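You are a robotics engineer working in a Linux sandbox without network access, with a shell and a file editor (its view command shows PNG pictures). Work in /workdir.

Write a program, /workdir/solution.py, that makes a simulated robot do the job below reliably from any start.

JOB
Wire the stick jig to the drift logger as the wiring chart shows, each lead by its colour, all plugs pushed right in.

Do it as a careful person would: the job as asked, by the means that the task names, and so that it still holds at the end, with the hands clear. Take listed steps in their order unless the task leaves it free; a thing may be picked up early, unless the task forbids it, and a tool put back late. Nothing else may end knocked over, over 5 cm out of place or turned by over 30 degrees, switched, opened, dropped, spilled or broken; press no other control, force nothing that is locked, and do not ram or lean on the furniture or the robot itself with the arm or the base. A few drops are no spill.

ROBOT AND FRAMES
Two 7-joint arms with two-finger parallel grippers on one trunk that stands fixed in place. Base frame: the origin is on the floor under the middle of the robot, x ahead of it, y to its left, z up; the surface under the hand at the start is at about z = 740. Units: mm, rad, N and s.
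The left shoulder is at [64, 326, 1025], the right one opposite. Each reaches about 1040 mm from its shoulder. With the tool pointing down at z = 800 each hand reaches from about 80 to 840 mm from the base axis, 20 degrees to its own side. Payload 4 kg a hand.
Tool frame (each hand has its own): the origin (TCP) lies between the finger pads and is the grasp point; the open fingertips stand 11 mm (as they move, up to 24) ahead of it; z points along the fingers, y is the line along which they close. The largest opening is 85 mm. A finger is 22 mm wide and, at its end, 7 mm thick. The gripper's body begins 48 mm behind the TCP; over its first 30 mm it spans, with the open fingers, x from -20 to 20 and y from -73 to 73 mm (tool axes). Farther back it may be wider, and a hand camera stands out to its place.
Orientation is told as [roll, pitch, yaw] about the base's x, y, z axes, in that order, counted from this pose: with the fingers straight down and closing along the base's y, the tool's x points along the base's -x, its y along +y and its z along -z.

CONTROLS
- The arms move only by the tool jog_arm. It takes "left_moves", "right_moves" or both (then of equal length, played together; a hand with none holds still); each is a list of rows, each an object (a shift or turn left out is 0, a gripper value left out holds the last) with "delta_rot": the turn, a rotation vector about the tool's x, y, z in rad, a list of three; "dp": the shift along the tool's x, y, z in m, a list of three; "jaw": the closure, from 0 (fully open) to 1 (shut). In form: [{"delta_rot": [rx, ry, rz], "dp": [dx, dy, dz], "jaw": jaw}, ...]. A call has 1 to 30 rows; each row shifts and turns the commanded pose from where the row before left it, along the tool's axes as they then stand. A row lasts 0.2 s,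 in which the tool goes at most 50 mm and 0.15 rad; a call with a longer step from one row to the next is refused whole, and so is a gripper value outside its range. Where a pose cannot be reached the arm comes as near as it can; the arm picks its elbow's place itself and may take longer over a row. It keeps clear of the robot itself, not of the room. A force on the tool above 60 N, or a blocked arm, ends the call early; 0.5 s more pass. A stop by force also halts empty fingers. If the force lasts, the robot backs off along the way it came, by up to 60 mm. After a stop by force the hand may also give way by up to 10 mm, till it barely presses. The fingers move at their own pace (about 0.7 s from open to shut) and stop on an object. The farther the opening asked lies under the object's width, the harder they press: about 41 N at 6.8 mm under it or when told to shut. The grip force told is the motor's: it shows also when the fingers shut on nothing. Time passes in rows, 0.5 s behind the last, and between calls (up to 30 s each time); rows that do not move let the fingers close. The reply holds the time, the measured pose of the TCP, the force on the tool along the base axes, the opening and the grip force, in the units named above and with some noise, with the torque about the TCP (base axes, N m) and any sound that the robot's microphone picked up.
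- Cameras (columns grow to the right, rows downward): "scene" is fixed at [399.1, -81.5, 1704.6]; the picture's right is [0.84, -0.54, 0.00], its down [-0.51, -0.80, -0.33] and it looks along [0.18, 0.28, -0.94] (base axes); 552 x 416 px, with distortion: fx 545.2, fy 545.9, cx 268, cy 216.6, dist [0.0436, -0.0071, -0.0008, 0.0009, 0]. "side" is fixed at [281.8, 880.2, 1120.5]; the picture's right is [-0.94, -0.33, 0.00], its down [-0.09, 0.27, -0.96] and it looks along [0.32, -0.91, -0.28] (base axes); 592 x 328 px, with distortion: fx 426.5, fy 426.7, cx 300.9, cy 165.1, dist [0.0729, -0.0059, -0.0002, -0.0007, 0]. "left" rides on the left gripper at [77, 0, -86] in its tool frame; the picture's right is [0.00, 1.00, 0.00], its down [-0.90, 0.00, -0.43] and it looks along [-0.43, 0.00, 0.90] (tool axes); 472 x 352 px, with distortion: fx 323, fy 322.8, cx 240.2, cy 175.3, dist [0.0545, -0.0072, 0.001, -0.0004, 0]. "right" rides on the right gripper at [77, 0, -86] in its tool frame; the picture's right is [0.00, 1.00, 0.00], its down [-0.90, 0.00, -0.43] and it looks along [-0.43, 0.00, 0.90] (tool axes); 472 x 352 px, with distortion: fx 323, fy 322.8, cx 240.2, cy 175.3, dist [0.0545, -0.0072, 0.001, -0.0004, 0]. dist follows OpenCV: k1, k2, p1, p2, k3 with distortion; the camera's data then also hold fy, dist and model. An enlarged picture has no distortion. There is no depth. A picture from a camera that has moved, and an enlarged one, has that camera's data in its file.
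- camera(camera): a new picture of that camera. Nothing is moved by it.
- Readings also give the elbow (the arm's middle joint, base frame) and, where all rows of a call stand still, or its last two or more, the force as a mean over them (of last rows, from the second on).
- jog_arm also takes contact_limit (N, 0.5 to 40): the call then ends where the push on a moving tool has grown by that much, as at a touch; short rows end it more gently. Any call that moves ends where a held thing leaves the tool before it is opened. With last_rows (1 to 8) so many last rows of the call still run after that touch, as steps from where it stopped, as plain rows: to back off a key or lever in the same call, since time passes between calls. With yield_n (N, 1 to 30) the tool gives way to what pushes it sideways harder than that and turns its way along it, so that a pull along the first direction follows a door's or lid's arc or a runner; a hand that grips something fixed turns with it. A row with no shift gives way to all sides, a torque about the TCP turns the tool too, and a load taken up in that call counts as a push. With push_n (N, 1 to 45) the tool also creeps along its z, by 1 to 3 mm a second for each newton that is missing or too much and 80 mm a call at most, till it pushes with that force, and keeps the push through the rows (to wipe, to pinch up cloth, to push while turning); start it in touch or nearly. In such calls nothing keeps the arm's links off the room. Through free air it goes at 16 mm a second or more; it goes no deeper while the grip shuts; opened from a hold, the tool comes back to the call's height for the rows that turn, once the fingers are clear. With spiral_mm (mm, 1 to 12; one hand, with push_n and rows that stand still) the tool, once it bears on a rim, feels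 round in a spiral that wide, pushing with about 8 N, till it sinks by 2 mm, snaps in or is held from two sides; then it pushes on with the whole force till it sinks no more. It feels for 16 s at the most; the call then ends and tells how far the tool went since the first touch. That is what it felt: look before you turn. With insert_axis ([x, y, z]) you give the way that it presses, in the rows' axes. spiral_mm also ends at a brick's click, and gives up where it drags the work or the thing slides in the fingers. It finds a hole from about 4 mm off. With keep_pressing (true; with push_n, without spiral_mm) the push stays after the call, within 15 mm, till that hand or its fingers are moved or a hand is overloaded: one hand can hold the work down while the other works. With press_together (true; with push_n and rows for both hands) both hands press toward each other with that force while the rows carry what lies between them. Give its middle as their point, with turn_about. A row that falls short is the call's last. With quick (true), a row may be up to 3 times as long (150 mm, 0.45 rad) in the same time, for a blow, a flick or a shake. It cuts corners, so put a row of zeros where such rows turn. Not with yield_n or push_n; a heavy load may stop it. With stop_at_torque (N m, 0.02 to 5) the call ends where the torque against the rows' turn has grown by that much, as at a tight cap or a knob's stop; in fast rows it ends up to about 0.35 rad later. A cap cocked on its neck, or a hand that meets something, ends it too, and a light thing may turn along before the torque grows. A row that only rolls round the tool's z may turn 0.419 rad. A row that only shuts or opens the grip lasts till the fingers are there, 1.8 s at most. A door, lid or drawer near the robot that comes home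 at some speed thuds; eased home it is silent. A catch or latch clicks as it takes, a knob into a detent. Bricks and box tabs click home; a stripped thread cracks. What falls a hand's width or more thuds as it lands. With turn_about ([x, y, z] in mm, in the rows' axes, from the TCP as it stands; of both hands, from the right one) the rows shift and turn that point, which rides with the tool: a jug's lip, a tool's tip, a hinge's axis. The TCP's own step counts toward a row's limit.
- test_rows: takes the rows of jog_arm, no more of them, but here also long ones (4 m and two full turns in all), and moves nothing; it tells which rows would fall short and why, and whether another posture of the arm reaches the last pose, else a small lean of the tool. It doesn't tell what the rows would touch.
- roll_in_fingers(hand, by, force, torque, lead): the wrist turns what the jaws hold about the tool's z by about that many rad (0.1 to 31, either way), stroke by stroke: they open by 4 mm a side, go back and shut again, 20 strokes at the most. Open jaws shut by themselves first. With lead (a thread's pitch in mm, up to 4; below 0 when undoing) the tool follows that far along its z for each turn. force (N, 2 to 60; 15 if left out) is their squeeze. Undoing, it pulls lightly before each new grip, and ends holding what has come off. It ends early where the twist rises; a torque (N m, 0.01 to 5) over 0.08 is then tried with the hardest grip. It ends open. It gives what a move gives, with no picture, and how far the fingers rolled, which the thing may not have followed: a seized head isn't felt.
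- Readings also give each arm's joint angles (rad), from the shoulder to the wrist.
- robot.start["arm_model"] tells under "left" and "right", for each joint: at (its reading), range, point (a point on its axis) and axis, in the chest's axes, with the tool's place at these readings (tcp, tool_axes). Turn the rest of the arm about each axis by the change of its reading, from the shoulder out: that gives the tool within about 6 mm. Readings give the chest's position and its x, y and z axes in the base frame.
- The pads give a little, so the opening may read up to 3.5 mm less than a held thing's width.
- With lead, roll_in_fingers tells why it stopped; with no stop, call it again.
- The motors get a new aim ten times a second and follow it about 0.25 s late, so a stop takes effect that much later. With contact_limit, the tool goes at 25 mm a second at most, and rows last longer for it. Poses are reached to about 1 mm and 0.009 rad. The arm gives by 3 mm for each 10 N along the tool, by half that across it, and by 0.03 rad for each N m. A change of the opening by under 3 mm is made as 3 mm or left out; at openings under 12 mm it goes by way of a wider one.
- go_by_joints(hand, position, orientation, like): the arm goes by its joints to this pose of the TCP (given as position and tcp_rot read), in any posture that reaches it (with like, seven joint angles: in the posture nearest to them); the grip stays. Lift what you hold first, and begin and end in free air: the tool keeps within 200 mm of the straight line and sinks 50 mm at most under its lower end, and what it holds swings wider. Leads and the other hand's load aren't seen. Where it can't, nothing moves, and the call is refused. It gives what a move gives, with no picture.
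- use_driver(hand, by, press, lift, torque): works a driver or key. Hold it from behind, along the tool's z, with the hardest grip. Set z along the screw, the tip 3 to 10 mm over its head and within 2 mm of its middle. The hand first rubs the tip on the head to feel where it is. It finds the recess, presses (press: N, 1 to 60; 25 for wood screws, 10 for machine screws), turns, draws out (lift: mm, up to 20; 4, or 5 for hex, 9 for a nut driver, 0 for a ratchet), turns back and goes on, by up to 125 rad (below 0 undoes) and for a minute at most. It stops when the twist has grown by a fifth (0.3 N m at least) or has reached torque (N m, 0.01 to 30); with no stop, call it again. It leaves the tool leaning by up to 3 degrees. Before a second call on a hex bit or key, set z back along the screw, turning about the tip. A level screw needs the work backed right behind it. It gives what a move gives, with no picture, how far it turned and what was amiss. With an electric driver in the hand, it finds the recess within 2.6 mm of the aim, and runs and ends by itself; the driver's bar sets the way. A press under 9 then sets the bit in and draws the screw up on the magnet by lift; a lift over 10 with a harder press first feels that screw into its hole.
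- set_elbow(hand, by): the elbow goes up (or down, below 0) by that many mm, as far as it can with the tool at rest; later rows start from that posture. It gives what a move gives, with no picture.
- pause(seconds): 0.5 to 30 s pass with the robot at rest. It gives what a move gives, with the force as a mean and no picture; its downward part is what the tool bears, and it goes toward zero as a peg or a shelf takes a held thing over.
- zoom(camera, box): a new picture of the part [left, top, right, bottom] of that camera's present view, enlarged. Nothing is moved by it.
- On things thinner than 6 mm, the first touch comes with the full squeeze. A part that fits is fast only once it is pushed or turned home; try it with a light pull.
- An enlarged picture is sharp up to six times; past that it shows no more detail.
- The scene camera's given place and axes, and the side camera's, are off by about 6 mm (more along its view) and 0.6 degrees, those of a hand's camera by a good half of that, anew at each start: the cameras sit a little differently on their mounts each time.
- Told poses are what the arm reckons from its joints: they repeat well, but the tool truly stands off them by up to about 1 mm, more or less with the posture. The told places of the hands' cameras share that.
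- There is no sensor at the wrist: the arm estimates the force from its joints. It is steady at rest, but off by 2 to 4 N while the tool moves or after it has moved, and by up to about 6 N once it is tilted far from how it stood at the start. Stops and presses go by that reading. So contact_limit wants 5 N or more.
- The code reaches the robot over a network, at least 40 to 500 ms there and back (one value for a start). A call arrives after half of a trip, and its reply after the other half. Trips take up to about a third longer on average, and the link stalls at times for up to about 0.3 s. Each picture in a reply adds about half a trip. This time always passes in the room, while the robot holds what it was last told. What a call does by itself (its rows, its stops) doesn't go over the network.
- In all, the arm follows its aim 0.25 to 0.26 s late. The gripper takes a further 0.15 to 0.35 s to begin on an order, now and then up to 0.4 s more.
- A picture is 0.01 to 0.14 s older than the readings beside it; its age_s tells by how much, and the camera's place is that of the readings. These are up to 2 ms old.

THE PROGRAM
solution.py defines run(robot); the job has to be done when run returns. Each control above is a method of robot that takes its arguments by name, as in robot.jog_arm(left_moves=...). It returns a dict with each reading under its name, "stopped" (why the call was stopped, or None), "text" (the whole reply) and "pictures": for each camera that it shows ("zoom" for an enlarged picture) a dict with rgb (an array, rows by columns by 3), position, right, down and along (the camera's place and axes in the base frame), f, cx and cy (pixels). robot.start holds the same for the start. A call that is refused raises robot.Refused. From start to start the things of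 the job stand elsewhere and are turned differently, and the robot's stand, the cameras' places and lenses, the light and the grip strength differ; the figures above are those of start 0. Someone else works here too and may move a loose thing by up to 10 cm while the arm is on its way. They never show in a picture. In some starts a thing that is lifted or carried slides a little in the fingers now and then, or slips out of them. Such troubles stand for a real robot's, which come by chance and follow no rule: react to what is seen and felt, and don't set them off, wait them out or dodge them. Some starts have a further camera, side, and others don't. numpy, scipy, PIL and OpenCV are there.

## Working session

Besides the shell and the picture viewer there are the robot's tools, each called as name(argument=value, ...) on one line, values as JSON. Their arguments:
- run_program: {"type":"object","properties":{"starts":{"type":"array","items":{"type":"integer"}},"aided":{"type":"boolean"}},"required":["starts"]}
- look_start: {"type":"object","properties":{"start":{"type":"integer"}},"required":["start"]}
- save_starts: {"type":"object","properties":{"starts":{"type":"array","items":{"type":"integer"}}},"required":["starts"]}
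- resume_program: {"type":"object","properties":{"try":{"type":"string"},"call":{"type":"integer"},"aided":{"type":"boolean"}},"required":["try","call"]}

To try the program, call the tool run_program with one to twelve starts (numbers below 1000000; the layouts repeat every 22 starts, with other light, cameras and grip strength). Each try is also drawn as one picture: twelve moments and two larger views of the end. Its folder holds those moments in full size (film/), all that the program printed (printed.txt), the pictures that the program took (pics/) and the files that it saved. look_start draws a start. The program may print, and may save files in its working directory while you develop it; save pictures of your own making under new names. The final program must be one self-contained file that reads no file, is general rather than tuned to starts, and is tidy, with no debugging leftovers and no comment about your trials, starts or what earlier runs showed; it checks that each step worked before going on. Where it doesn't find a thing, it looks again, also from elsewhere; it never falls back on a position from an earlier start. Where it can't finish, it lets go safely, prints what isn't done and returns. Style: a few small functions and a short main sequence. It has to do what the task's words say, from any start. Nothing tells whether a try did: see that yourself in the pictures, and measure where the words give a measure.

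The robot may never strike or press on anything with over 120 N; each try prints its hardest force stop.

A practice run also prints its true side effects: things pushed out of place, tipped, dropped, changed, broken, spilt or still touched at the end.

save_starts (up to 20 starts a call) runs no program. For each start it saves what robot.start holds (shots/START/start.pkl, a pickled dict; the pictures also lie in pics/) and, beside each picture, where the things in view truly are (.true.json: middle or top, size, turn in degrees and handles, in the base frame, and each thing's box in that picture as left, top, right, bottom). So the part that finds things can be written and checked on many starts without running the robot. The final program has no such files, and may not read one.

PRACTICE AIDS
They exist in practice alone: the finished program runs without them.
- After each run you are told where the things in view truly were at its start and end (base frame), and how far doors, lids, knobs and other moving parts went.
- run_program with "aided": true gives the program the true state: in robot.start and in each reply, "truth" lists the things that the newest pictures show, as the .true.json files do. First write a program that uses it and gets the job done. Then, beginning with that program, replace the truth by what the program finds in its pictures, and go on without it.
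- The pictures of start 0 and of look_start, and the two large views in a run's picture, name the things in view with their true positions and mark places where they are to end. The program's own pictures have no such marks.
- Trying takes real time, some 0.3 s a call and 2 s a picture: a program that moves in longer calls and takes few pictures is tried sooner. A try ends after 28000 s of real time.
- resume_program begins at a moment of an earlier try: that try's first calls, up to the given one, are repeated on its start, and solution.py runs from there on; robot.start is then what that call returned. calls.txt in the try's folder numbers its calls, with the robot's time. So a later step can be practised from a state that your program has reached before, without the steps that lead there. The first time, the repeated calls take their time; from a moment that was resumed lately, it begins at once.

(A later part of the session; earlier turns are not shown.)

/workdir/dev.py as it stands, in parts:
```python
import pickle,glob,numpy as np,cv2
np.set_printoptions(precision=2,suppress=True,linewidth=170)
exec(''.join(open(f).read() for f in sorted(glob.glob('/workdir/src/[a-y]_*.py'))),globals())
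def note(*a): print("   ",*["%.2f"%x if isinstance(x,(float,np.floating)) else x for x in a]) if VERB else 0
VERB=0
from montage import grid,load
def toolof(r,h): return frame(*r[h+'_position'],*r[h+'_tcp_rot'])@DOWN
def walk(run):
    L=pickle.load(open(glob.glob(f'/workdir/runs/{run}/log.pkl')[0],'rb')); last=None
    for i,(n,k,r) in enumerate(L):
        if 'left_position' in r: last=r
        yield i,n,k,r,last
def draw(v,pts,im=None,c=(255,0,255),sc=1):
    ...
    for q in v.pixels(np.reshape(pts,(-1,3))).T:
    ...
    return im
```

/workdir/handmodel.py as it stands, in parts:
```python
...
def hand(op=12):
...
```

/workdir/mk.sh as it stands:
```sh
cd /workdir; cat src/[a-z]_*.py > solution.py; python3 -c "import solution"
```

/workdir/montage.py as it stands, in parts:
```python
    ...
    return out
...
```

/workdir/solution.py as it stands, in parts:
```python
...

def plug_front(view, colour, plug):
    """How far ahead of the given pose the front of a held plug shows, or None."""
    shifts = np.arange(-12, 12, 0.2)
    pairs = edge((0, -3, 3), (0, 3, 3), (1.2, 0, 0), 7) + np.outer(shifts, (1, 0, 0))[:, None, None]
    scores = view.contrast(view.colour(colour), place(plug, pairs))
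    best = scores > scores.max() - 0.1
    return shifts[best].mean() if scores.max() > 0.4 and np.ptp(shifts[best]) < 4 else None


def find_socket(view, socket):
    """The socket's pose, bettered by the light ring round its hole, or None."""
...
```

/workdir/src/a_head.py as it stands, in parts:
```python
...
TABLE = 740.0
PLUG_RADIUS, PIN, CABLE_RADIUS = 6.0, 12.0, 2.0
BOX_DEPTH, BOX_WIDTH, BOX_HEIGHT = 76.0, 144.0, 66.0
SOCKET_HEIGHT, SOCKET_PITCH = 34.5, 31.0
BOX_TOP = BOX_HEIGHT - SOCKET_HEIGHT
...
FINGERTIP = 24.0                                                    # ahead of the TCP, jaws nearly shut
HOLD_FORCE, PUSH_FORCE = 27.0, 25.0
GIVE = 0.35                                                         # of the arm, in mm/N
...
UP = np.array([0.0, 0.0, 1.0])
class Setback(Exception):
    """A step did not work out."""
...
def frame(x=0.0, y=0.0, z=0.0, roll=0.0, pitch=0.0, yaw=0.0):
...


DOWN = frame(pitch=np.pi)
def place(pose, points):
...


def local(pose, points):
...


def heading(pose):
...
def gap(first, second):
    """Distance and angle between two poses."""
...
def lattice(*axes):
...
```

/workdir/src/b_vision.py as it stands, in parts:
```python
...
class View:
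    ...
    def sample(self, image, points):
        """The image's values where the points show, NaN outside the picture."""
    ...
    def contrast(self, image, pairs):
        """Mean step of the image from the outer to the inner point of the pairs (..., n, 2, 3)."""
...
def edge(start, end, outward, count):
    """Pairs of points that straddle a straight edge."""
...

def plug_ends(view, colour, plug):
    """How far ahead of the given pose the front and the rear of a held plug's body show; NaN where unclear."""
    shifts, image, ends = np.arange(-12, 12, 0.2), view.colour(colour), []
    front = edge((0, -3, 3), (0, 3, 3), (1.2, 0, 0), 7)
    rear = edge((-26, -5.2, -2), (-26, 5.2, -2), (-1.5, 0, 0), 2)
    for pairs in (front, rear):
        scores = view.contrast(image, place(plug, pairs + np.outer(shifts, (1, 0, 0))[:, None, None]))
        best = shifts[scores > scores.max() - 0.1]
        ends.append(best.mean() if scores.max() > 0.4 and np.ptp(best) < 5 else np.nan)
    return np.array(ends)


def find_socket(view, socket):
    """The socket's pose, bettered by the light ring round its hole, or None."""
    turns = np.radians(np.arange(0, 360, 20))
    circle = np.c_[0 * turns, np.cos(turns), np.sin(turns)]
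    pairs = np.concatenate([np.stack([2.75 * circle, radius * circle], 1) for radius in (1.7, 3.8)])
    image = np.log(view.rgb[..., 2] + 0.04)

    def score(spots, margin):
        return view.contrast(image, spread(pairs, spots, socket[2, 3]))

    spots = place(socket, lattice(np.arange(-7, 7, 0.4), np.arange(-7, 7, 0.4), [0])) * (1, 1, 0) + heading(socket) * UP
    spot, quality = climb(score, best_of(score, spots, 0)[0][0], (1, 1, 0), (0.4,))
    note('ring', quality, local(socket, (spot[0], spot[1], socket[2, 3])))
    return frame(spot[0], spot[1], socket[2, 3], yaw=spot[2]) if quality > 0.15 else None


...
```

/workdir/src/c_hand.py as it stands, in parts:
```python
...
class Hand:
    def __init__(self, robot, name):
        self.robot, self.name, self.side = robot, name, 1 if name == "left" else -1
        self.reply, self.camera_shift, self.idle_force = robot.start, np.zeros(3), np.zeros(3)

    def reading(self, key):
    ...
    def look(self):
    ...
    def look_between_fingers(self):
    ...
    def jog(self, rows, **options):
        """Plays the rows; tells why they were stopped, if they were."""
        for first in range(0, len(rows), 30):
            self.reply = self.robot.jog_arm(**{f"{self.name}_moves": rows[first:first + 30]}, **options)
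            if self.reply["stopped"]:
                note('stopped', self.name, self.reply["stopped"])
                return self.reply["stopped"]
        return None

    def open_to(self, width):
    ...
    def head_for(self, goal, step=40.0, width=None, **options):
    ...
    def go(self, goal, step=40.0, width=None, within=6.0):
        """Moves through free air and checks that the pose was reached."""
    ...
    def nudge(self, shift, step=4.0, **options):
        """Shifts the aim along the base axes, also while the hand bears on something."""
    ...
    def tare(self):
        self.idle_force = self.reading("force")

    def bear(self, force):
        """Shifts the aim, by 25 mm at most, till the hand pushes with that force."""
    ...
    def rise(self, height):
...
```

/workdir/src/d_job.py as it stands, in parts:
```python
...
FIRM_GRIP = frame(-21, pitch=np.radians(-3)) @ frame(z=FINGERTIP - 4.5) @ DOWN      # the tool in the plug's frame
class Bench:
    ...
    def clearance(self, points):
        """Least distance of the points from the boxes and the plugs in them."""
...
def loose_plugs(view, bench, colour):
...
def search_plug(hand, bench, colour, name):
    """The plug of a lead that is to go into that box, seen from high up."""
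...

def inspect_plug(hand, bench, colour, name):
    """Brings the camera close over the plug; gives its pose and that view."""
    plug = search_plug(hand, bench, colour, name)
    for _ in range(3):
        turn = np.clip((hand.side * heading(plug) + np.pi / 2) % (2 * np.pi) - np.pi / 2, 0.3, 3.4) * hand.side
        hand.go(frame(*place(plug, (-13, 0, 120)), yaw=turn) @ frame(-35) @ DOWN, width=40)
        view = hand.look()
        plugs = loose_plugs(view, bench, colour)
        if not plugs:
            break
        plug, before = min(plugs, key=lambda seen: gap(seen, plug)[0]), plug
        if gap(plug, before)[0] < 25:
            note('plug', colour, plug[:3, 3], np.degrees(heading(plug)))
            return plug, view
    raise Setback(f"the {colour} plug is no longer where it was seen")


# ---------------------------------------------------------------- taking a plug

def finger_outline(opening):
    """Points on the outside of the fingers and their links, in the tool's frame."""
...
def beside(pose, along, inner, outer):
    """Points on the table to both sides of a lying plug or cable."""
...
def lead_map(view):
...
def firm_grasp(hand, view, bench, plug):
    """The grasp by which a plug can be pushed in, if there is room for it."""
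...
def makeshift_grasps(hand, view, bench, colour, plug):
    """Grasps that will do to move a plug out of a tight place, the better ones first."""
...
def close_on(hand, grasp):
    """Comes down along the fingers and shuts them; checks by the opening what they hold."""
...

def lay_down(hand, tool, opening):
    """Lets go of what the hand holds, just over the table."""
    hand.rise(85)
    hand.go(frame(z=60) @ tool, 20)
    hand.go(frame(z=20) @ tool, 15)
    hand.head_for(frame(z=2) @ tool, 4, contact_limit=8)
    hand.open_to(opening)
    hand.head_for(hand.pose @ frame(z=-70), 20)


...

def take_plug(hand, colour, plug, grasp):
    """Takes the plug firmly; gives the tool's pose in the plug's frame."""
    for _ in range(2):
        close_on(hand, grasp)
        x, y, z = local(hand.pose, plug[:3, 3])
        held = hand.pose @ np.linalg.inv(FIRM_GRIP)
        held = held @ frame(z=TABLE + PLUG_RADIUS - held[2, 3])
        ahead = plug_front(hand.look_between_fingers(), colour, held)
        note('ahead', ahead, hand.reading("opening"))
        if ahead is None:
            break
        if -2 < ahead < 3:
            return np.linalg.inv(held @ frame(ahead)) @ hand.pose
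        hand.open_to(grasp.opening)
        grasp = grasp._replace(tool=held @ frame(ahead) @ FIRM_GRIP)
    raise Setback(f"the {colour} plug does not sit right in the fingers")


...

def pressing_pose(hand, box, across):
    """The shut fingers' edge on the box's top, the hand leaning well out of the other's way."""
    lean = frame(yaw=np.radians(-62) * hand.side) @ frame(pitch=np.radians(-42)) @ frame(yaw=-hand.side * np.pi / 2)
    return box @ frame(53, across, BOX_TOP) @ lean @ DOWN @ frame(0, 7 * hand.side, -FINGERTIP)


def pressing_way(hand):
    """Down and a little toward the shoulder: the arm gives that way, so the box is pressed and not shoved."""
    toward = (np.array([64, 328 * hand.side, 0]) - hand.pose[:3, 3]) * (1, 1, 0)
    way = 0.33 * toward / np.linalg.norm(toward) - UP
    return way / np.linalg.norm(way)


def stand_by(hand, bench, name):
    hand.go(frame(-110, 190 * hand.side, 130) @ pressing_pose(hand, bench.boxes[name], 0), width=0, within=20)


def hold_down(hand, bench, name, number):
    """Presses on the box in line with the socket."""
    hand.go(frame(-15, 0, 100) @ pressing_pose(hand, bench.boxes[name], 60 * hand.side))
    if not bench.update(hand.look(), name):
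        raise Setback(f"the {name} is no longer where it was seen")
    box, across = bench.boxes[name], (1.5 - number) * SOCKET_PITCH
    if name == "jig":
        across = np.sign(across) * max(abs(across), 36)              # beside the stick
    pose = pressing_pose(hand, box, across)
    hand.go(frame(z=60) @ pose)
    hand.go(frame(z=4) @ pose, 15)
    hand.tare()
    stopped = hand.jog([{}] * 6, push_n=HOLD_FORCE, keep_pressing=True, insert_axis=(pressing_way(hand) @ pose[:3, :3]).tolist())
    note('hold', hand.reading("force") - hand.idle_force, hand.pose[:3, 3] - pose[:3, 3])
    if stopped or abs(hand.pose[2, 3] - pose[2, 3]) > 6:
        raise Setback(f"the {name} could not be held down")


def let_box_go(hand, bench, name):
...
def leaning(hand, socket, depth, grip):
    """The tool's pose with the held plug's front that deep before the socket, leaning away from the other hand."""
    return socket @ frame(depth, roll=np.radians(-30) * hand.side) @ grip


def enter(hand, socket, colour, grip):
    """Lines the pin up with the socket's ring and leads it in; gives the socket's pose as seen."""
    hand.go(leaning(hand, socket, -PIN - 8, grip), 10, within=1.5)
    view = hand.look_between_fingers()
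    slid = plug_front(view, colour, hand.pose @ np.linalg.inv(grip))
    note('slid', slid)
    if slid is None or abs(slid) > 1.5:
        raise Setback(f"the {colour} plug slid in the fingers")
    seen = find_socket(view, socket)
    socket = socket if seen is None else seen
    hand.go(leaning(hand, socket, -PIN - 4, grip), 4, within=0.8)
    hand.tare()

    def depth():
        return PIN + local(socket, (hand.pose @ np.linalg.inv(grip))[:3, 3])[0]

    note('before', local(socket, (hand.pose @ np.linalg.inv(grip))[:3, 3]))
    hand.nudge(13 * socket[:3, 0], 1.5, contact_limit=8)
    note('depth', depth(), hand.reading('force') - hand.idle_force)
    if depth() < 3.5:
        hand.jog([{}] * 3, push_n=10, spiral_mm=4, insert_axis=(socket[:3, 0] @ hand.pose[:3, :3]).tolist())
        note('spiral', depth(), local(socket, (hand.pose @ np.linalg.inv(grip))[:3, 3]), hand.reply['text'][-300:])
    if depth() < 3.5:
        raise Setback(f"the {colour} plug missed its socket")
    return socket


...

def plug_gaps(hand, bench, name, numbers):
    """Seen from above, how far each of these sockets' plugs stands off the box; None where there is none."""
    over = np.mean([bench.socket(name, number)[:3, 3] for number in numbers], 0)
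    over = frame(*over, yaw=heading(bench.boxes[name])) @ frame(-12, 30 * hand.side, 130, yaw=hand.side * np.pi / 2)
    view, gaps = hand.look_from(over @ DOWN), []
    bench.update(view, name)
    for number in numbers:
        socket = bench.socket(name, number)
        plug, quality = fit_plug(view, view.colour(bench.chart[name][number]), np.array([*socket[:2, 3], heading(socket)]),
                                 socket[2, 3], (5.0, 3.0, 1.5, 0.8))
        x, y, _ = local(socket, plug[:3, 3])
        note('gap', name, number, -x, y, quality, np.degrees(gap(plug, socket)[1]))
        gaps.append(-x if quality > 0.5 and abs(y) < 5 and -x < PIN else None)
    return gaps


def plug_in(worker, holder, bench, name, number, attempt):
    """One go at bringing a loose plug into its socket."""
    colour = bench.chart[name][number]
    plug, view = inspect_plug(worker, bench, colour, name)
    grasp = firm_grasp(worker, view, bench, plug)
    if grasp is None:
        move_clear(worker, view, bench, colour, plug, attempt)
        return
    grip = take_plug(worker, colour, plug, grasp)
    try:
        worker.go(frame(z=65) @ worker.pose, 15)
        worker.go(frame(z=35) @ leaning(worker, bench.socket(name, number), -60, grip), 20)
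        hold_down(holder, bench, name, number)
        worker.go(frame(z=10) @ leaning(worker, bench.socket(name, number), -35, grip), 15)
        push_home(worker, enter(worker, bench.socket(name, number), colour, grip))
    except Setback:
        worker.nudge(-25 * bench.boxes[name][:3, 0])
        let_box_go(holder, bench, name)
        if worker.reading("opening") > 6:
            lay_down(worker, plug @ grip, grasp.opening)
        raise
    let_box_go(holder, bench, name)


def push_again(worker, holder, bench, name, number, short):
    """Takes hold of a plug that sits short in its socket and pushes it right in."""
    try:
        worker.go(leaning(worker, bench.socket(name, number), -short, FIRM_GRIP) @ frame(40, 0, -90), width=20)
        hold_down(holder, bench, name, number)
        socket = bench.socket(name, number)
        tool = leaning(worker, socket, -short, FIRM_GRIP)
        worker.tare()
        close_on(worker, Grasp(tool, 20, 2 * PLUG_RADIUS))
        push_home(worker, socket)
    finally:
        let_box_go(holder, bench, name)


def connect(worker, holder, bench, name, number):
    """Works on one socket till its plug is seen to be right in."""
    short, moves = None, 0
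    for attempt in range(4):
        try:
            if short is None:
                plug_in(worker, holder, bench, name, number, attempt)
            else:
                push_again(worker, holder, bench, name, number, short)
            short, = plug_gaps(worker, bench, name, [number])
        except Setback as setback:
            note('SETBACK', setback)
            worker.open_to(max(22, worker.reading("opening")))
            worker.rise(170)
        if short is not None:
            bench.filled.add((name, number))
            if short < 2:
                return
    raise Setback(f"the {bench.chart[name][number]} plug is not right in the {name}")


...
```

```bash
cd /workdir && python3 - <<'E'
import re
p='src/b_vision.py'; s=open(p).read()
a=s.index('def plug_ends'); b=s.index('def find_socket')
s=s[:a]+'''def plug_front(view, colour, plug):
    """How far ahead of the given pose the front of a held plug's body shows, or None."""
    shifts = np.arange(-12, 12, 0.2)
    pairs = edge((0, -3, 3), (0, 3, 3), (1.2, 0, 0), 7) + np.outer(shifts, (1, 0, 0))[:, None, None]
    scores = view.contrast(view.colour(colour), place(plug, pairs))
    best = shifts[scores > scores.max() - 0.1]
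    return best.mean() if scores.max() > 0.4 and np.ptp(best) < 5 else None


'''+s[b:]
open(p,'w').write(s)

p='src/c_hand.py'; s=open(p).read()
s=s.replace('''        self.reply, self.camera_shift, self.idle_force = robot.start, np.zeros(3), np.zeros(3)
''','''        self.reply, self.camera_shift, self.idle_force, self.heard = robot.start, np.zeros(3), np.zeros(3), ""
''')
s=s.replace('''            if self.reply["stopped"]:
''','''            self.heard += str(self.reply.get("heard", ""))
            if self.reply["stopped"]:
''')
s=s.replace('''        self.idle_force = self.reading("force")
''','''        self.idle_force, self.heard = self.reading("force"), ""
''')
open(p,'w').write(s)

p='src/d_job.py'; s=open(p).read()
a=s.index('def inspect_plug'); b=s.index('# ---------------------------------------------------------------- taking a plug')
s=s[:a]+'''def inspect_plug(hand, bench, colour, name):
    """Brings the camera close over the plug; gives its pose and that view."""
    plug = search_plug(hand, bench, colour, name)
    for slant in (0, 0, -1.0, 0.8):
        turn = (hand.side * heading(plug) + np.pi / 2) % (2 * np.pi) - np.pi / 2
        hand.go(frame(*place(plug, (-18, 0, 125)), yaw=np.clip(turn + slant, 0, 3.4) * hand.side) @ DOWN, width=40, within=15)
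        view = hand.look()
        plugs = loose_plugs(view, bench, colour)
        if plugs:
            plug, before = min(plugs, key=lambda seen: gap(seen, plug)[0]), plug
            if gap(plug, before)[0] < 25:
                note('plug', colour, plug[:3, 3], np.degrees(heading(plug)))
                return plug, view
    raise Setback(f"the {colour} plug is no longer where it was seen")


'''+s[b:]

a=s.index('def lay_down'); b=s.index('def take_plug')
s=s[:a]+'''def lift_out(hand, box):
    """Lifts what the hand has taken. A cable may lie pinched under the box's corner: it is drawn out slantwise."""
    corner, shift = box @ frame(y=hand.side * BOX_WIDTH / 2), 25 * UP
    x, y, _ = local(corner, hand.pose[:3, 3]) * (1, hand.side, 1)
    if y > 0 and -x < min(50, 0.55 * y):
        reach = np.hypot(x, y) + 30
        shift = shift + box[:3, :3] @ (-0.6 * reach - x, hand.side * (0.8 * reach - y), 0)
        note('draw', shift)
        hand.go(frame(z=15) @ hand.pose, 10)
    else:
        shift = -25 * hand.pose[:3, 2]
    hand.go(frame(*shift) @ hand.pose, 12)
    hand.go(frame(z=TABLE + 85 - hand.pose[2, 3]) @ hand.pose, 15)


def lay_down(hand, tool, opening):
    """Lets go of what the hand holds, just over the table."""
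    hand.rise(85)
    hand.go(frame(z=60) @ tool, 20)
    hand.go(frame(z=20) @ tool, 15)
    hand.head_for(frame(z=2) @ tool, 4, contact_limit=8)
    hand.open_to(opening)
    hand.head_for(hand.pose @ frame(z=-70), 20)


def free_spot(hand, view, bench, plug):
    """A pose near the plug's, with room round it and well before the boxes."""
    leads, best, least = lead_map(view), None, np.inf
    outward = hand.side * np.pi / 2
    turn = outward + np.clip((heading(plug) - outward + np.pi) % (2 * np.pi) - np.pi, -0.4, 0.4)
    for x, y in lattice(np.arange(-150, 61, 6), np.arange(-40, 41, 10)):
        spot = frame(*(plug[:3, 3] + (x, y, 0)), yaw=turn)
        crowd = np.nan_to_num(view.sample(leads, beside(spot, (-45, 10), 0, 24)), nan=0.15).mean()
        tight = max(0, 18 - bench.clearance(place(spot @ FIRM_GRIP, finger_outline(24))))
        behind = max(0, *(local(box, spot[:3, 3])[0] + 60 for box in bench.boxes.values()))
        cost = 2000 * crowd + 20 * tight + 3 * behind + np.hypot(x, y) - 0.5 * y * hand.side
        if cost < least:
            best, least = spot, cost
    return best


def move_clear(hand, view, bench, name, colour, plug, attempt):
    """Moves a plug to where it can be taken firmly."""
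    grasps = list(itertools.islice(makeshift_grasps(hand, view, bench, colour, plug), attempt + 1))
    if not grasps:
        raise Setback(f"there is no room to take the {colour} plug")
    grasp, spot = grasps[attempt % len(grasps)], free_spot(hand, view, bench, plug)
    note('relocate', colour, spot[:3, 3] - plug[:3, 3])
    close_on(hand, grasp)
    lift_out(hand, bench.boxes[name])
    lay_down(hand, spot @ np.linalg.inv(plug) @ grasp.tool, grasp.opening)


'''+s[b:]

a=s.index('def pressing_pose'); b=s.index('def pressing_way')
s=s[:a]+'''def pressing_pose(hand, box, across):
    """The shut fingers' edge on the front of the box's top, the hand leaning well out of the other's way."""
    lean = frame(yaw=np.radians(-55) * hand.side) @ frame(pitch=np.radians(-42)) @ frame(yaw=-hand.side * np.pi / 2)
    return box @ frame(20, across, BOX_TOP) @ lean @ DOWN @ frame(0, 7 * hand.side, -FINGERTIP)


'''+s[b:]
s=s.replace("frame(-110, 190 * hand.side, 130) @ pressing_pose","frame(-80, 190 * hand.side, 130) @ pressing_pose")
s=s.replace("frame(-15, 0, 100) @ pressing_pose","frame(15, 0, 100) @ pressing_pose")
s=s.replace('''    box, across = bench.boxes[name], (1.5 - number) * SOCKET_PITCH
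    if name == "jig":
        across = np.sign(across) * max(abs(across), 36)              # beside the stick
    pose = pressing_pose(hand, box, across)
''','''    pose = pressing_pose(hand, bench.socket(name, number), hand.side * SOCKET_PITCH / 2)
''')
s=s.replace("roll=np.radians(-30) * hand.side","roll=np.radians(-45) * hand.side")

a=s.index('def enter'); b=s.index('def plug_gaps')
s=s[:a]+'''def pin_depth(hand, socket, grip):
    return PIN + local(socket, (hand.pose @ np.linalg.inv(grip))[:3, 3])[0]


def enter(hand, socket, colour, grip):
    """Lines the pin up with the socket's ring and leads it in; gives the socket's pose as seen."""
    hand.go(leaning(hand, socket, -PIN - 8, grip), 10, within=1.5)
    view = hand.look_between_fingers()
    slid = plug_front(view, colour, hand.pose @ np.linalg.inv(grip))
    note('slid', slid)
    if slid is None or abs(slid) > 1.5:
        raise Setback(f"the {colour} plug slid in the fingers")
    seen = find_socket(view, socket)
    socket = socket if seen is None else seen @ frame(3)
    hand.go(leaning(hand, socket, -PIN - 5, grip), 4, within=0.8)
    hand.tare()
    note('before', local(socket, (hand.pose @ np.linalg.inv(grip))[:3, 3]))
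    hand.nudge(13 * socket[:3, 0], 1.5, contact_limit=9)
    note('depth', pin_depth(hand, socket, grip), hand.reading('force') - hand.idle_force)
    if pin_depth(hand, socket, grip) < 3.5:
        hand.jog([{}] * 3, push_n=10, spiral_mm=4, insert_axis=(socket[:3, 0] @ hand.pose[:3, :3]).tolist())
        note('spiral', pin_depth(hand, socket, grip), local(socket, (hand.pose @ np.linalg.inv(grip))[:3, 3]), hand.reply['text'][-300:])
    if pin_depth(hand, socket, grip) < 3.5:
        raise Setback(f"the {colour} plug missed its socket")
    return socket


def push_home(hand, socket, grip):
    """Pushes the plug in till it snaps home, eases off and lets go."""
    for force in (PUSH_FORCE, PUSH_FORCE + 10):
        hand.bear(force * socket[:3, 0])
        if "snap" in hand.heard:
            break
    hand.bear(np.zeros(3))
    note('home', hand.heard, local(socket, (hand.pose @ np.linalg.inv(grip))[:3, 3]))
    if "snap" not in hand.heard and pin_depth(hand, socket, grip) < PIN - 1.5:
        raise Setback("the plug did not go home")
    hand.open_to(22)
    hand.head_for(hand.pose @ frame(z=-70), 15)


'''+s[b:]

a=s.index('def plug_in('); b=s.index('def push_again')
s=s[:a]+'''def plug_in(worker, holder, bench, name, number, attempt):
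    """One go at bringing a loose plug into its socket; tells whether it got there."""
    colour = bench.chart[name][number]
    plug, view = inspect_plug(worker, bench, colour, name)
    grasp = firm_grasp(worker, view, bench, plug)
    if grasp is None:
        move_clear(worker, view, bench, name, colour, plug, attempt)
        return False
    grip = take_plug(worker, colour, plug, grasp)
    try:
        lift_out(worker, bench.boxes[name])
        worker.go(frame(0, 25 * worker.side, 35) @ leaning(worker, bench.socket(name, number), -85, grip), 20)
        hold_down(holder, bench, name, number)
        worker.go(frame(z=10) @ leaning(worker, bench.socket(name, number), -35, grip), 15)
        push_home(worker, enter(worker, bench.socket(name, number), colour, grip), grip)
    except Setback as e:
        note('trouble', e)
        worker.nudge(-40 * bench.boxes[name][:3, 0])
        let_box_go(holder, bench, name)
        if worker.reading("opening") > 6:
            lay_down(worker, free_spot(worker, view, bench, plug) @ grip, grasp.opening)
        raise
    let_box_go(holder, bench, name)
    return True


'''+s[b:]
s=s.replace("        push_home(worker, socket)\n","        push_home(worker, socket, FIRM_GRIP)\n")
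s=s.replace('''    short, moves = None, 0
    for attempt in range(4):
        try:
            if short is None:
                plug_in(worker, holder, bench, name, number, attempt)
            else:
                push_again(worker, holder, bench, name, number, short)
''','''    short = None
    for attempt in range(6):
        try:
            if short is not None:
                push_again(worker, holder, bench, name, number, short)
            elif not plug_in(worker, holder, bench, name, number, attempt):
                continue
''')
s=s.replace("            if short < 2:\n","            if short < 2.5:\n")
open(p,'w').write(s)
p='src/a_head.py'; s=open(p).read()
s=s.replace("27.0, 25.0","27.0, 22.0")
open(p,'w').write(s)
E
sh mk.sh
```

```text
(no output)
```

run_program(starts=[0,3,17], aided=true)

```text
start 0: the program ran to its end; ended at 862 s after 609 calls; force stops 0; side effects: none; picture: runs/016_start0/film.png
truly, at the start (base frame, mm): yellow lead middle [541.0, 155.0, 742.0]; yellow plug middle [541.0, 345.0, 746.0], turned -180.0 degrees; yellow plug middle [542.0, -34.0, 746.0], turned -180.0 degrees; blue lead middle [670.0, 154.0, 742.0]; blue plug middle [673.0, 343.0, 746.0], turned 179.0 degrees; blue plug middle [666.0, -36.0, 746.0], turned 179.0 degrees; green lead middle [495.0, 105.0, 742.0]; green plug middle [484.0, 294.0, 746.0], turned -176.0 degrees; green plug middle [508.0, -84.0, 746.0], turned -176.0 degrees; red lead middle [593.0, 153.0, 742.0]; red plug middle [603.0, 343.0, 746.0], turned 177.0 degrees; red plug middle [584.0, -36.0, 746.0], turned 177.0 degrees; lock ring middle [542.0, -221.0, 773.0], turned -90.0 degrees; button pad middle [517.0, 427.0, 755.0], turned -90.0 degrees;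 menu key strip middle [577.0, 454.0, 754.0], turned -90.0 degrees; direction pad middle [517.0, 481.0, 754.0], turned -90.0 degrees
truly, at the end (base frame, mm): yellow lead middle [556.0, 112.0, 762.0]; yellow plug middle [635.0, 221.0, 774.0], turned 120.0 degrees; yellow plug middle [659.0, 31.0, 774.0], turned 96.0 degrees; blue lead middle [560.0, 113.0, 759.0]; blue plug middle [651.0, 194.0, 774.0], turned 119.0 degrees; blue plug middle [653.0, 92.0, 774.0], turned 94.0 degrees; green lead middle [565.0, 11.0, 759.0]; green plug middle [665.0, 166.0, 774.0], turned 121.0 degrees; green plug middle [489.0, -159.0, 748.0], turned 21.0 degrees; red lead middle [582.0, 60.0, 777.0]; red plug middle [681.0, 140.0, 774.0], turned 120.0 degrees; red plug middle [656.0, 61.0, 774.0], turned 96.0 degrees; lock ring middle [542.0, -221.0, 773.0], turned -90.0 degrees; handheld middle [530.0, -305.0, 760.0], turned -90.0 degrees; button pad middle [517.0, 427.0, 755.0], turned -90.0 degrees; lock ring middle [542.0, -389.0, 773.0], turned -90.0 degrees
Not done: the green plug is not right in the logger.
609 calls; 196 relocate blue [-42. -20.   0.]; 280 SETBACK the red plug slid in the fingers; 334 SETBACK the plug did not go home; 410 SETBACK the yellow plug slid in the fingers; 474 SETBACK the right hand was stopped: stopped in row 14 (right hand); 497 SETBACK the right hand was stopped: stopped in row 16 (right hand); 522 SETBACK the right hand was stopped: stopped in row 17 (right hand); 551 SETBACK the right hand was stopped: stopped in row 14 (right hand); 576 SETBACK the right hand was stopped: stopped in row 18 (right hand); 601 SETBACK the right hand was stopped: stopped in row 14 (right hand)

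start 3: the program ran to its end; ended at 579 s after 365 calls; force stops 0; side effects: none; picture: runs/016_start3/film.png
truly, at the start (base frame, mm): yellow lead middle [529.0, 32.0, 742.0]; yellow plug middle [524.0, 221.0, 746.0], turned -178.0 degrees; yellow plug middle [535.0, -158.0, 746.0], turned -178.0 degrees; blue lead middle [630.0, 19.0, 742.0]; blue plug middle [622.0, 209.0, 746.0], turned -178.0 degrees; blue plug middle [636.0, -170.0, 746.0], turned -178.0 degrees; green lead middle [483.0, 33.0, 742.0]; green plug middle [486.0, 223.0, 746.0], turned 179.0 degrees; green plug middle [482.0, -156.0, 746.0], turned 179.0 degrees; red lead middle [579.0, 16.0, 742.0]; red plug middle [577.0, 206.0, 746.0], turned -179.0 degrees; red plug middle [581.0, -173.0, 746.0], turned -179.0 degrees; lock ring middle [542.0, -321.0, 773.0], turned -90.0 degrees; new stick middle [655.0, -293.0, 762.0], turned -90.0 degrees; handheld middle [530.0, -405.0, 760.0], turned -90.0 degrees; new stick middle [655.0, -347.0, 762.0], turned -90.0 degrees
truly, at the end (base frame, mm): yellow lead middle [604.0, 46.0, 763.0]; yellow plug middle [690.0, 165.0, 774.0], turned 90.0 degrees; yellow plug middle [690.0, -63.0, 774.0], turned 87.0 degrees; blue lead middle [594.0, 56.0, 758.0]; blue plug middle [690.0, 134.0, 774.0], turned 89.0 degrees; blue plug middle [690.0, -1.0, 774.0], turned 90.0 degrees; green lead middle [598.0, 8.0, 761.0]; green plug middle [690.0, 103.0, 774.0], turned 90.0 degrees; green plug middle [690.0, -94.0, 774.0], turned -63.0 degrees; red lead middle [600.0, 15.0, 761.0]; red plug middle [690.0, 72.0, 774.0], turned 90.0 degrees; red plug middle [690.0, -32.0, 774.0], turned 89.0 degrees; lock ring middle [542.0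, -321.0, 773.0], turned -90.0 degrees; direction pad middle [517.0, 381.0, 754.0], turned -90.0 degrees; button pad middle [517.0, 327.0, 755.0], turned -90.0 degrees; handheld middle [530.0, -405.0, 760.0], turned -90.0 degrees
All four leads are wired as the chart shows.
365 calls;

start 17: the program ran to its end; ended at 648 s after 453 calls; force stops 0; side effects: none; picture: runs/016_start17/film.png
truly, at the start (base frame, mm): yellow lead middle [531.0, 108.0, 742.0]; yellow plug middle [541.0, 298.0, 746.0], turned 177.0 degrees; yellow plug middle [522.0, -81.0, 746.0], turned 177.0 degrees; blue lead middle [598.0, 19.0, 742.0]; blue plug middle [614.0, 208.0, 746.0], turned 175.0 degrees; blue plug middle [582.0, -170.0, 746.0], turned 175.0 degrees; green lead middle [506.0, 30.0, 742.0]; green plug middle [494.0, 219.0, 746.0], turned -176.0 degrees; green plug middle [521.0, -159.0, 746.0], turned -176.0 degrees; red lead middle [701.0, -52.0, 742.0]; red plug middle [654.0, 132.0, 746.0], turned -165.0 degrees; red plug middle [749.0, -235.0, 746.0], turned -166.0 degrees; lock ring middle [542.0, -271.0, 773.0], turned -90.0 degrees; new stick middle [655.0, -243.0, 762.0], turned -90.0 degrees; handheld middle [530.0, -355.0, 760.0], turned -90.0 degrees; button pad middle [517.0, 377.0, 755.0], turned -90.0 degrees
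truly, at the end (base frame, mm): yellow lead middle [592.0, 121.0, 756.0]; yellow plug middle [690.0, 214.0, 774.0], turned 90.0 degrees; yellow plug middle [675.0, 12.0, 774.0], turned -101.0 degrees; blue lead middle [596.0, 121.0, 760.0]; blue plug middle [690.0, 184.0, 774.0], turned 89.0 degrees; blue plug middle [692.0, 72.0, 774.0], turned 73.0 degrees; green lead middle [583.0, 82.0, 759.0]; green plug middle [690.0, 153.0, 774.0], turned 90.0 degrees; green plug middle [666.0, -18.0, 774.0], turned 79.0 degrees; red lead middle [661.0, 29.0, 767.0]; red plug middle [689.0, 121.0, 774.0], turned 90.0 degrees; red plug middle [683.0, 42.0, 774.0], turned 77.0 degrees; lock ring middle [542.0, -271.0, 773.0], turned -90.0 degrees; button pad middle [517.0, 377.0, 755.0], turned -90.0 degrees; direction pad middle [517.0, 431.0, 754.0], turned -90.0 degrees; handheld middle [530.0, -355.0, 760.0], turned -90.0 degrees
All four leads are wired as the chart shows.
453 calls;  28 relocate red [-84.  40.   0.]; 298 SETBACK there is no room to take the yellow plug; 304 relocate yellow [ 36. -20.   0.]
```

```bash
cd /workdir
grep -v -E ' (park|shift|jig|logger) ' runs/016_start0/notes.txt | cut -c1-170 | sed -n 1,400p | grep -v -E 'bear|down|before' | tail -120
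```

```text
 28 plug red [603.4 352.5 746. ] 87.28
 33 ahead 2.80 11.6
 41 hold [ 0.4  1.4 20.6] [-2.5 -1.8 -2.8]
 44 slid -0.90
 44 ring 0.57 [-1.9 -3.7  0. ]
 45 short left 1.53 0.00
 46 short left 0.85 0.00
 48 depth 5.43 [-4.9  2.3  0.3]
 59 home snap [ 0.1  0.4 -0.5]
 70 plug green [482.2 304.1 746. ] 93.97
 75 ahead 1.70 12.0
 83 hold [ 1.3  1.4 21. ] [-3.  -2.4 -2.8]
 86 slid 1.30
 86 ring 0.42 [-2.5 -3.6  0. ]
 88 depth 4.96 [-3.8 -2.  -1.1]
100 home snap [ 0.1 -0.9 -1.4]
111 plug blue [673.5 352.6 746. ] 88.61
116 ahead 1.10 11.6
116 draw [-63.    4.9  25. ]
125 hold [ 1.6  0.  19.8] [-2.5 -1.4 -2.8]
128 slid 0.60
128 ring 0.55 [-1.7 -3.9  0. ]
130 depth 5.23 [-5.1 -0.9  1.1]
139 home snap [-0.8  0.1 -0.5]
150 plug yellow [539.9 355.4 746. ] 90.47
155 ahead 1.60 12.0
163 hold [ 1.8 -0.9 20.9] [-2.6 -1.8 -2.7]
166 slid 0.20
166 ring 0.54 [-2.5 -3.3  0. ]
168 depth 5.42 [-7.2  0.1 -0.7]
178 home snap [-0.2  0.1 -0.4]
196 plug blue [676.8 -53.6 746. ] -53.91
196 makeshift 6.00 14.00 0.00
196 relocate blue [-42. -20.   0.]
212 plug blue [635.  -75.1 746. ] -64.92
217 ahead 1.40 12.0
225 hold [ 2.4 -1.6 27.2] [-2.7  0.9 -1.8]
228 slid 0.90
228 ring 0.54 [-0.6  0.2  0. ]
229 short right 1.48 0.01
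230 short right 1.20 0.01
232 depth 5.90 [-3.4 -1.4  0.5]
243 home snap [ 0.6  1.6 -0.5]
254 plug red [593.1 -98.1 746. ] -56.15
259 ahead -0.40 12.0
267 hold [ 0.3 -0.4 27.6] [-3.3 -0.4 -2. ]
270 slid 1.60
270 trouble the red plug slid in the fingers
280 SETBACK the red plug slid in the fingers
286 plug red [ 560.7 -118.7  746. ] -67.59
291 ahead 0.20 12.0
299 hold [ 2.4 -2.1 25.9] [-2.4  1.2 -1.8]
301 short right 1.79 0.00
302 short right 1.65 0.01
304 slid 0.40
304 ring 0.56 [-0.6 -0.2  0. ]
306 depth 3.89 [-7.1 -2.5  1.7]
324 home  [-5.1  1.  -0.6]
324 trouble the plug did not go home
334 SETBACK the plug did not go home
340 plug red [ 533.2 -146.2  746. ] -84.36
345 ahead 0.90 12.0
353 hold [ 4.  -2.4 28.3] [-1.   0.9 -1.9]
356 slid 0.20
356 ring 0.51 [ 0.2 -0.4  0. ]
357 short right 0.91 0.01
358 short right 1.99 0.00
359 short right 1.16 0.01
360 depth 5.37 [-3.2  0.6 -1.9]
373 home snap [-0.1  1.4 -0.7]
384 plug yellow [531.9 -45.7 746. ] -84.62
389 ahead -0.10 12.0
397 hold [ 1.2 -0.1 27.3] [-2.1  0.7 -1.9]
400 slid 1.80
400 trouble the yellow plug slid in the fingers
410 SETBACK the yellow plug slid in the fingers
416 plug yellow [565.1 -54.  746. ] -57.60
421 ahead 0.10 12.0
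429 hold [ 1.1 -1.9 25.9] [-2.8  0.5 -1.8]
432 slid 0.20
432 ring 0.51 [-0.6 -0.8  0. ]
434 depth 4.11 [-7.5  0.7  1.7]
446 home snap [ 1.4  1.7 -0.5]
457 plug green [497.6 -97.4 746. ] -87.63
462 ahead 0.30 12.0
465 stopped right stopped in row 14 (right hand): the arm was blocked (upper arm on something outside); the commanded pose is now the measured one
465 trouble the right hand was stopped: stopped in row 14 (right hand): the arm was blocked (upper arm on something outside); the commanded pose is now the measured one
466 stopped right stopped in row 9 (right hand): the arm was blocked (upper arm on something outside); the commanded pose is now the measured one
474 SETBACK the right hand was stopped: stopped in row 14 (right hand): the arm was blocked (upper arm on something outside); the commanded pose is now the measured one
480 plug green [ 463.5 -112.6  746. ] -107.04
485 ahead -0.10 12.0
488 stopped right stopped in row 16 (right hand): the arm was blocked; the commanded pose is now the measured one
488 trouble the right hand was stopped: stopped in row 16 (right hand): the arm was blocked; the commanded pose is now the measured one
497 SETBACK the right hand was stopped: stopped in row 16 (right hand): the arm was blocked; the commanded pose is now the measured one
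505 plug green [ 491.1 -129.6  746. ] -110.99
510 ahead 1.50 12.0
513 stopped right stopped in row 17 (right hand): the arm was blocked (upper arm on something outside); the commanded pose is now the measured one
513 trouble the right hand was stopped: stopped in row 17 (right hand): the arm was blocked (upper arm on something outside); the commanded pose is now the measured one
514 stopped right stopped in row 10 (right hand): the arm was blocked (upper arm on something outside); the commanded pose is now the measured one
522 SETBACK the right hand was stopped: stopped in row 17 (right hand): the arm was blocked (upper arm on something outside); the commanded pose is now the measured one
534 plug green [ 522.1 -143.4  746. ] -88.15
539 ahead 1.40 12.0
542 stopped right stopped in row 14 (right hand): the arm was blocked (upper arm on something outside); the commanded pose is now the measured one
542 trouble the right hand was stopped: stopped in row 14 (right hand): the arm was blocked (upper arm on something outside); the commanded pose is now the measured one
543 stopped right stopped in row 10 (right hand): the arm was blocked (upper arm on something outside); the commanded pose is now the measured one
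551 SETBACK the right hand was stopped: stopped in row 14 (right hand): the arm was blocked (upper arm on something outside); the commanded pose is now the measured one
559 plug green [ 480.3 -143.8  746. ] -128.34
564 ahead 0.50 11.6
567 stopped right stopped in row 18 (right hand): the arm was blocked (upper arm on something outside); the commanded pose is now the measured one
567 trouble the right hand was stopped: stopped in row 18 (right hand): the arm was blocked (upper arm on something outside); the commanded pose is now the measured one
568 stopped right stopped in row 10 (right hand): the arm was blocked; the commanded pose is now the measured one
576 SETBACK the right hand was stopped: stopped in row 18 (right hand): the arm was blocked (upper arm on something outside); the commanded pose is now the measured one
584 plug green [ 517.3 -156.9  746. ] -84.17
589 ahead 1.10 12.0
592 stopped right stopped in row 14 (right hand): the arm was blocked; the commanded pose is now the measured one
592 trouble the right hand was stopped: stopped in row 14 (right hand): the arm was blocked; the commanded pose is now the measured one
593 stopped right stopped in row 7 (right hand): the arm was blocked (upper arm on something outside); the commanded pose is now the measured one
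601 SETBACK the right hand was stopped: stopped in row 14 (right hand): the arm was blocked; the commanded pose is now the measured one
```

View /workdir/runs/016_start0/film.png

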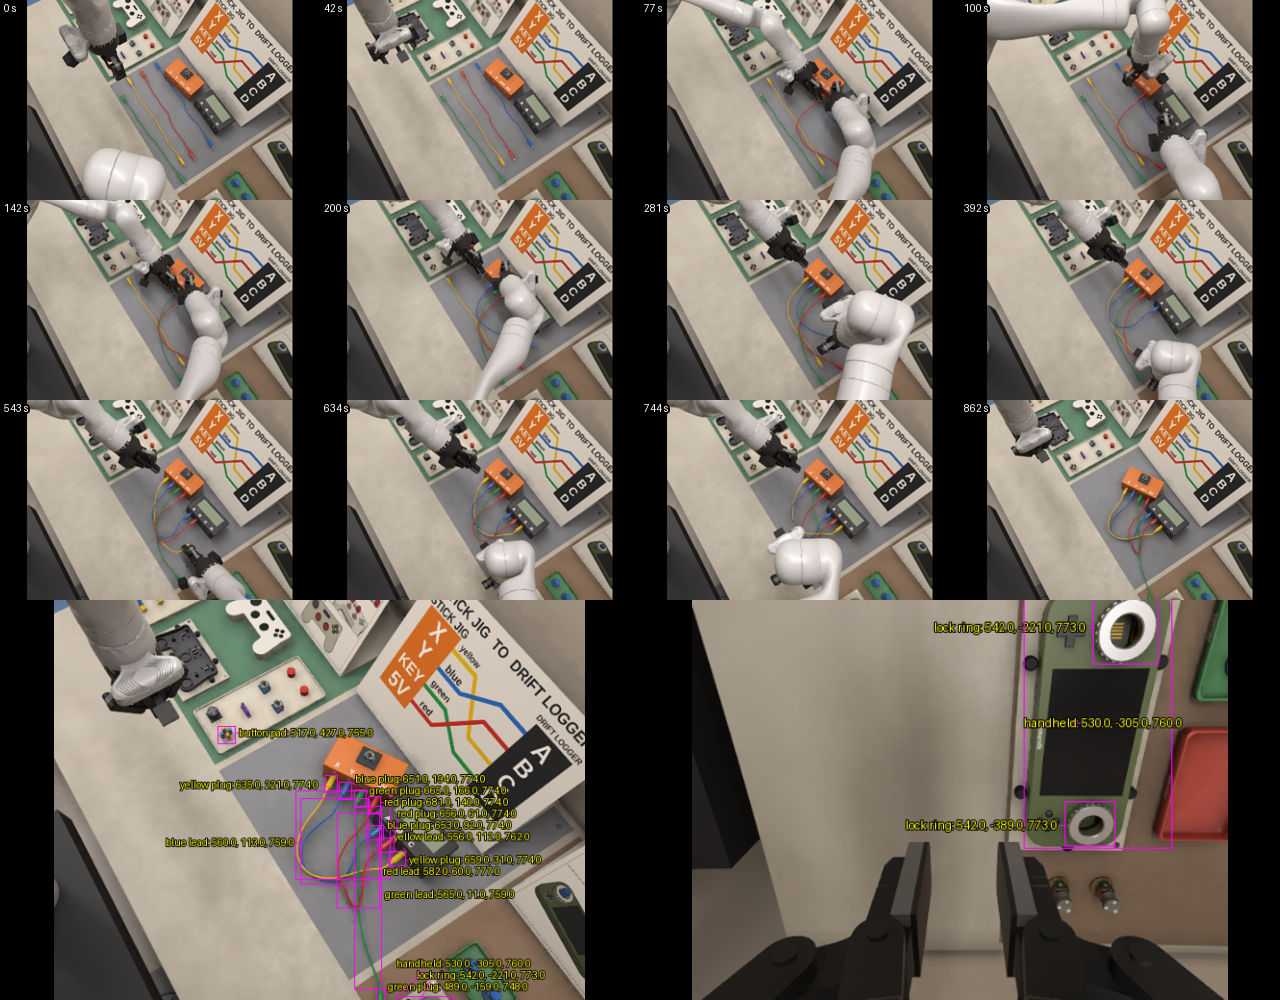

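```bash
cd /workdir && cat > tr.py <<'E'
from dev import *
import sys
# box and plug truth over time
prev={}
for i,n,k,r,last in walk(sys.argv[1]):
    for t in r.get('truth',[]):
        if t['name'] in('stick jig','drift logger'):
            v=np.r_[t['centre'],(t['yaw']+90+90)%180-90]
            if t['name'] not in prev or abs(v-prev[t['name']]).max()>1.5: print(i+1,t['name'],v); prev[t['name']]=v
E
python3 tr.py 016_start0; echo; python3 tr.py 016_start17; echo; python3 tr.py 016_start3; python3 - <<'E'
from dev import *
for run in('016_start0','016_start3','016_start17'):
  print(run)
  for i,n,k,r,last in walk(run):
    if n=='jog_arm' and 'right_moves' in k and (k['right_moves']>=12) and r['right_position'][2]<860 and i>190: print(i+1,k['right_moves'],r['right_position'],r['right_tcp_rot'],r['right_elbow'],r['right_joint angles'],r['right_force'],(r['stopped'] or '')[30:70])
E
```

```text
17 drift logger [738.  52. 773.   0.]
24 stick jig [719. 222. 785.  11.]
325 drift logger [731.  49. 773.   3.]
326 drift logger [722.  49. 773.   5.]
329 drift logger [711.  52. 777.   6.]
337 drift logger [706.  51. 773.   6.]
553 stick jig [711. 215. 785.  21.]
603 stick jig [701. 205. 785.  30.]

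17 drift logger [738.   2. 773.   0.]
24 stick jig [738. 168. 785.   0.]
34 drift logger [735.   4. 773.  -3.]
36 drift logger [720.  15. 773. -20.]
346 drift logger [722.  15. 773. -19.]
348 drift logger [723.  14. 773. -17.]
350 drift logger [725.  14. 773. -16.]

17 stick jig [738. 118. 785.   0.]
24 drift logger [738. -48. 773.   0.]
016_start0
348 14 [560.9, 12.4, 822.7] [0.785, -0.031, 0.068] [441.1, -485.0, 1114.2] [-0.361, 1.374, -1.309, 1.548, 0.812, 0.667, 2.41] [0.8, 0.3, -0.6] 
392 14 [564.4, -18.5, 823.7] [0.789, -0.036, 0.066] [432.0, -516.9, 1084.1] [-0.44, 1.443, -1.414, 1.566, 0.929, 0.757, 2.374] [1.2, 1.0, -0.9] 
406 14 [566.0, -43.1, 827.4] [-0.002, -0.057, -1.473] [399.1, -260.2, 1264.0] [0.223, 0.976, -0.682, 1.229, 0.653, 1.183, 0.716] [1.9, 1.4, 1.7] 
465 14 [559.2, -46.6, 827.8] [0.733, -0.003, -0.047] [418.0, -536.2, 1105.1] [-0.497, 1.395, -1.412, 1.656, 1.021, 0.74, 2.161] [0.5, 1.0, 1.4] : the arm was blocked (upper arm on some
470 13 [468.3, -96.0, 827.5] [-0.003, -0.052, -1.533] [358.8, -309.9, 1319.9] [0.089, 0.803, -0.757, 1.679, 0.688, 0.981, 0.49] [2.8, 1.4, 1.1] 
488 16 [551.9, -34.3, 830.2] [0.723, 0.033, -0.138] [419.0, -525.0, 1126.1] [-0.471, 1.342, -1.37, 1.71, 1.068, 0.665, 1.969] [2.1, 0.0, -1.8] : the arm was blocked; the commanded pos
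493 15 [494.6, -119.2, 825.4] [-0.005, -0.052, -1.869] [363.0, -320.1, 1316.9] [0.056, 0.813, -0.7, 1.623, 0.63, 0.991, 0.286] [5.3, 5.9, 0.0] 
513 17 [557.6, -49.2, 826.7] [0.719, 0.023, -0.117] [415.0, -535.1, 1119.2] [-0.499, 1.358, -1.379, 1.693, 1.042, 0.695, 2.049] [0.9, 1.7, -1.2] : the arm was blocked (upper arm on some
518 15 [524.6, -134.9, 826.8] [-0.002, -0.044, -1.935] [368.0, -327.0, 1311.9] [0.033, 0.829, -0.663, 1.552, 0.599, 1.007, 0.319] [2.9, 8.4, 0.1] 
542 14 [561.5, -48.1, 826.5] [0.743, -0.016, -0.002] [419.1, -536.1, 1100.9] [-0.496, 1.403, -1.407, 1.627, 0.97, 0.757, 2.264] [1.1, 1.8, -0.4] : the arm was blocked (upper arm on some
547 14 [492.9, -136.4, 826.9] [0.009, -0.04, -1.543] [353.1, -332.9, 1327.0] [0.012, 0.778, -0.705, 1.689, 0.653, 0.934, 0.609] [4.9, 8.8, -1.2] 
567 19 [555.8, -57.9, 825.8] [0.705, 0.071, -0.249] [405.9, -534.1, 1151.8] [-0.508, 1.279, -1.295, 1.754, 1.035, 0.583, 1.885] [1.5, 2.1, -0.5] : the arm was blocked (upper arm on some
572 15 [519.9, -150.0, 825.4] [0.002, -0.047, -1.972] [358.2, -325.9, 1321.9] [0.035, 0.796, -0.602, 1.593, 0.553, 0.967, 0.332] [3.9, 6.3, -1.2] 
592 14 [563.8, -45.2, 825.9] [0.77, -0.04, 0.047] [420.1, -535.9, 1096.0] [-0.494, 1.417, -1.401, 1.6, 0.916, 0.757, 2.379] [-0.1, 0.1, 0.5] : the arm was blocked; the commanded pos
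597 14 [488.0, -159.4, 828.4] [0.01, -0.044, -1.475] [339.0, -339.0, 1339.2] [-0.009, 0.735, -0.658, 1.744, 0.62, 0.888, 0.73] [7.4, 7.9, 0.1] 
016_start3
286 13 [592.8, -101.5, 822.5] [0.785, -0.033, -0.044] [396.9, -572.9, 1094.0] [-0.599, 1.422, -1.382, 1.58, 0.859, 0.757, 2.45] [-3.7, -1.1, -0.6] 
327 14 [590.7, -133.2, 822.9] [0.791, -0.039, -0.042] [381.1, -601.1, 1058.9] [-0.674, 1.504, -1.492, 1.588, 0.965, 0.866, 2.429] [-4.5, -1.7, 0.6] 
016_start17
216 12 [589.2, 7.6, 824.3] [0.79, -0.038, -0.026] [437.1, -477.0, 1141.0] [-0.347, 1.306, -1.206, 1.532, 0.695, 0.562, 2.438] [-0.8, 0.2, 0.6] 
262 17 [528.1, -128.7, 805.2] [0.0, -0.052, -1.258] [347.1, -265.9, 1326.1] [0.239, 0.778, -0.325, 1.587, 0.374, 0.848, 1.152] [-0.1, -0.5, 0.4] 
328 12 [573.1, 10.2, 822.9] [0.784, -0.042, -0.384] [395.9, -385.1, 1272.0] [-0.141, 0.953, -0.728, 1.847, 1.101, -0.052, 1.482] [-0.5, -0.2, -0.1] 
407 14 [590.3, -76.6, 850.5] [0.784, -0.042, -0.311] [388.0, -553.9, 1163.9] [-0.572, 1.248, -1.299, 1.791, 1.161, 0.468, 1.819] [0.2, 0.1, 1.0] 
```

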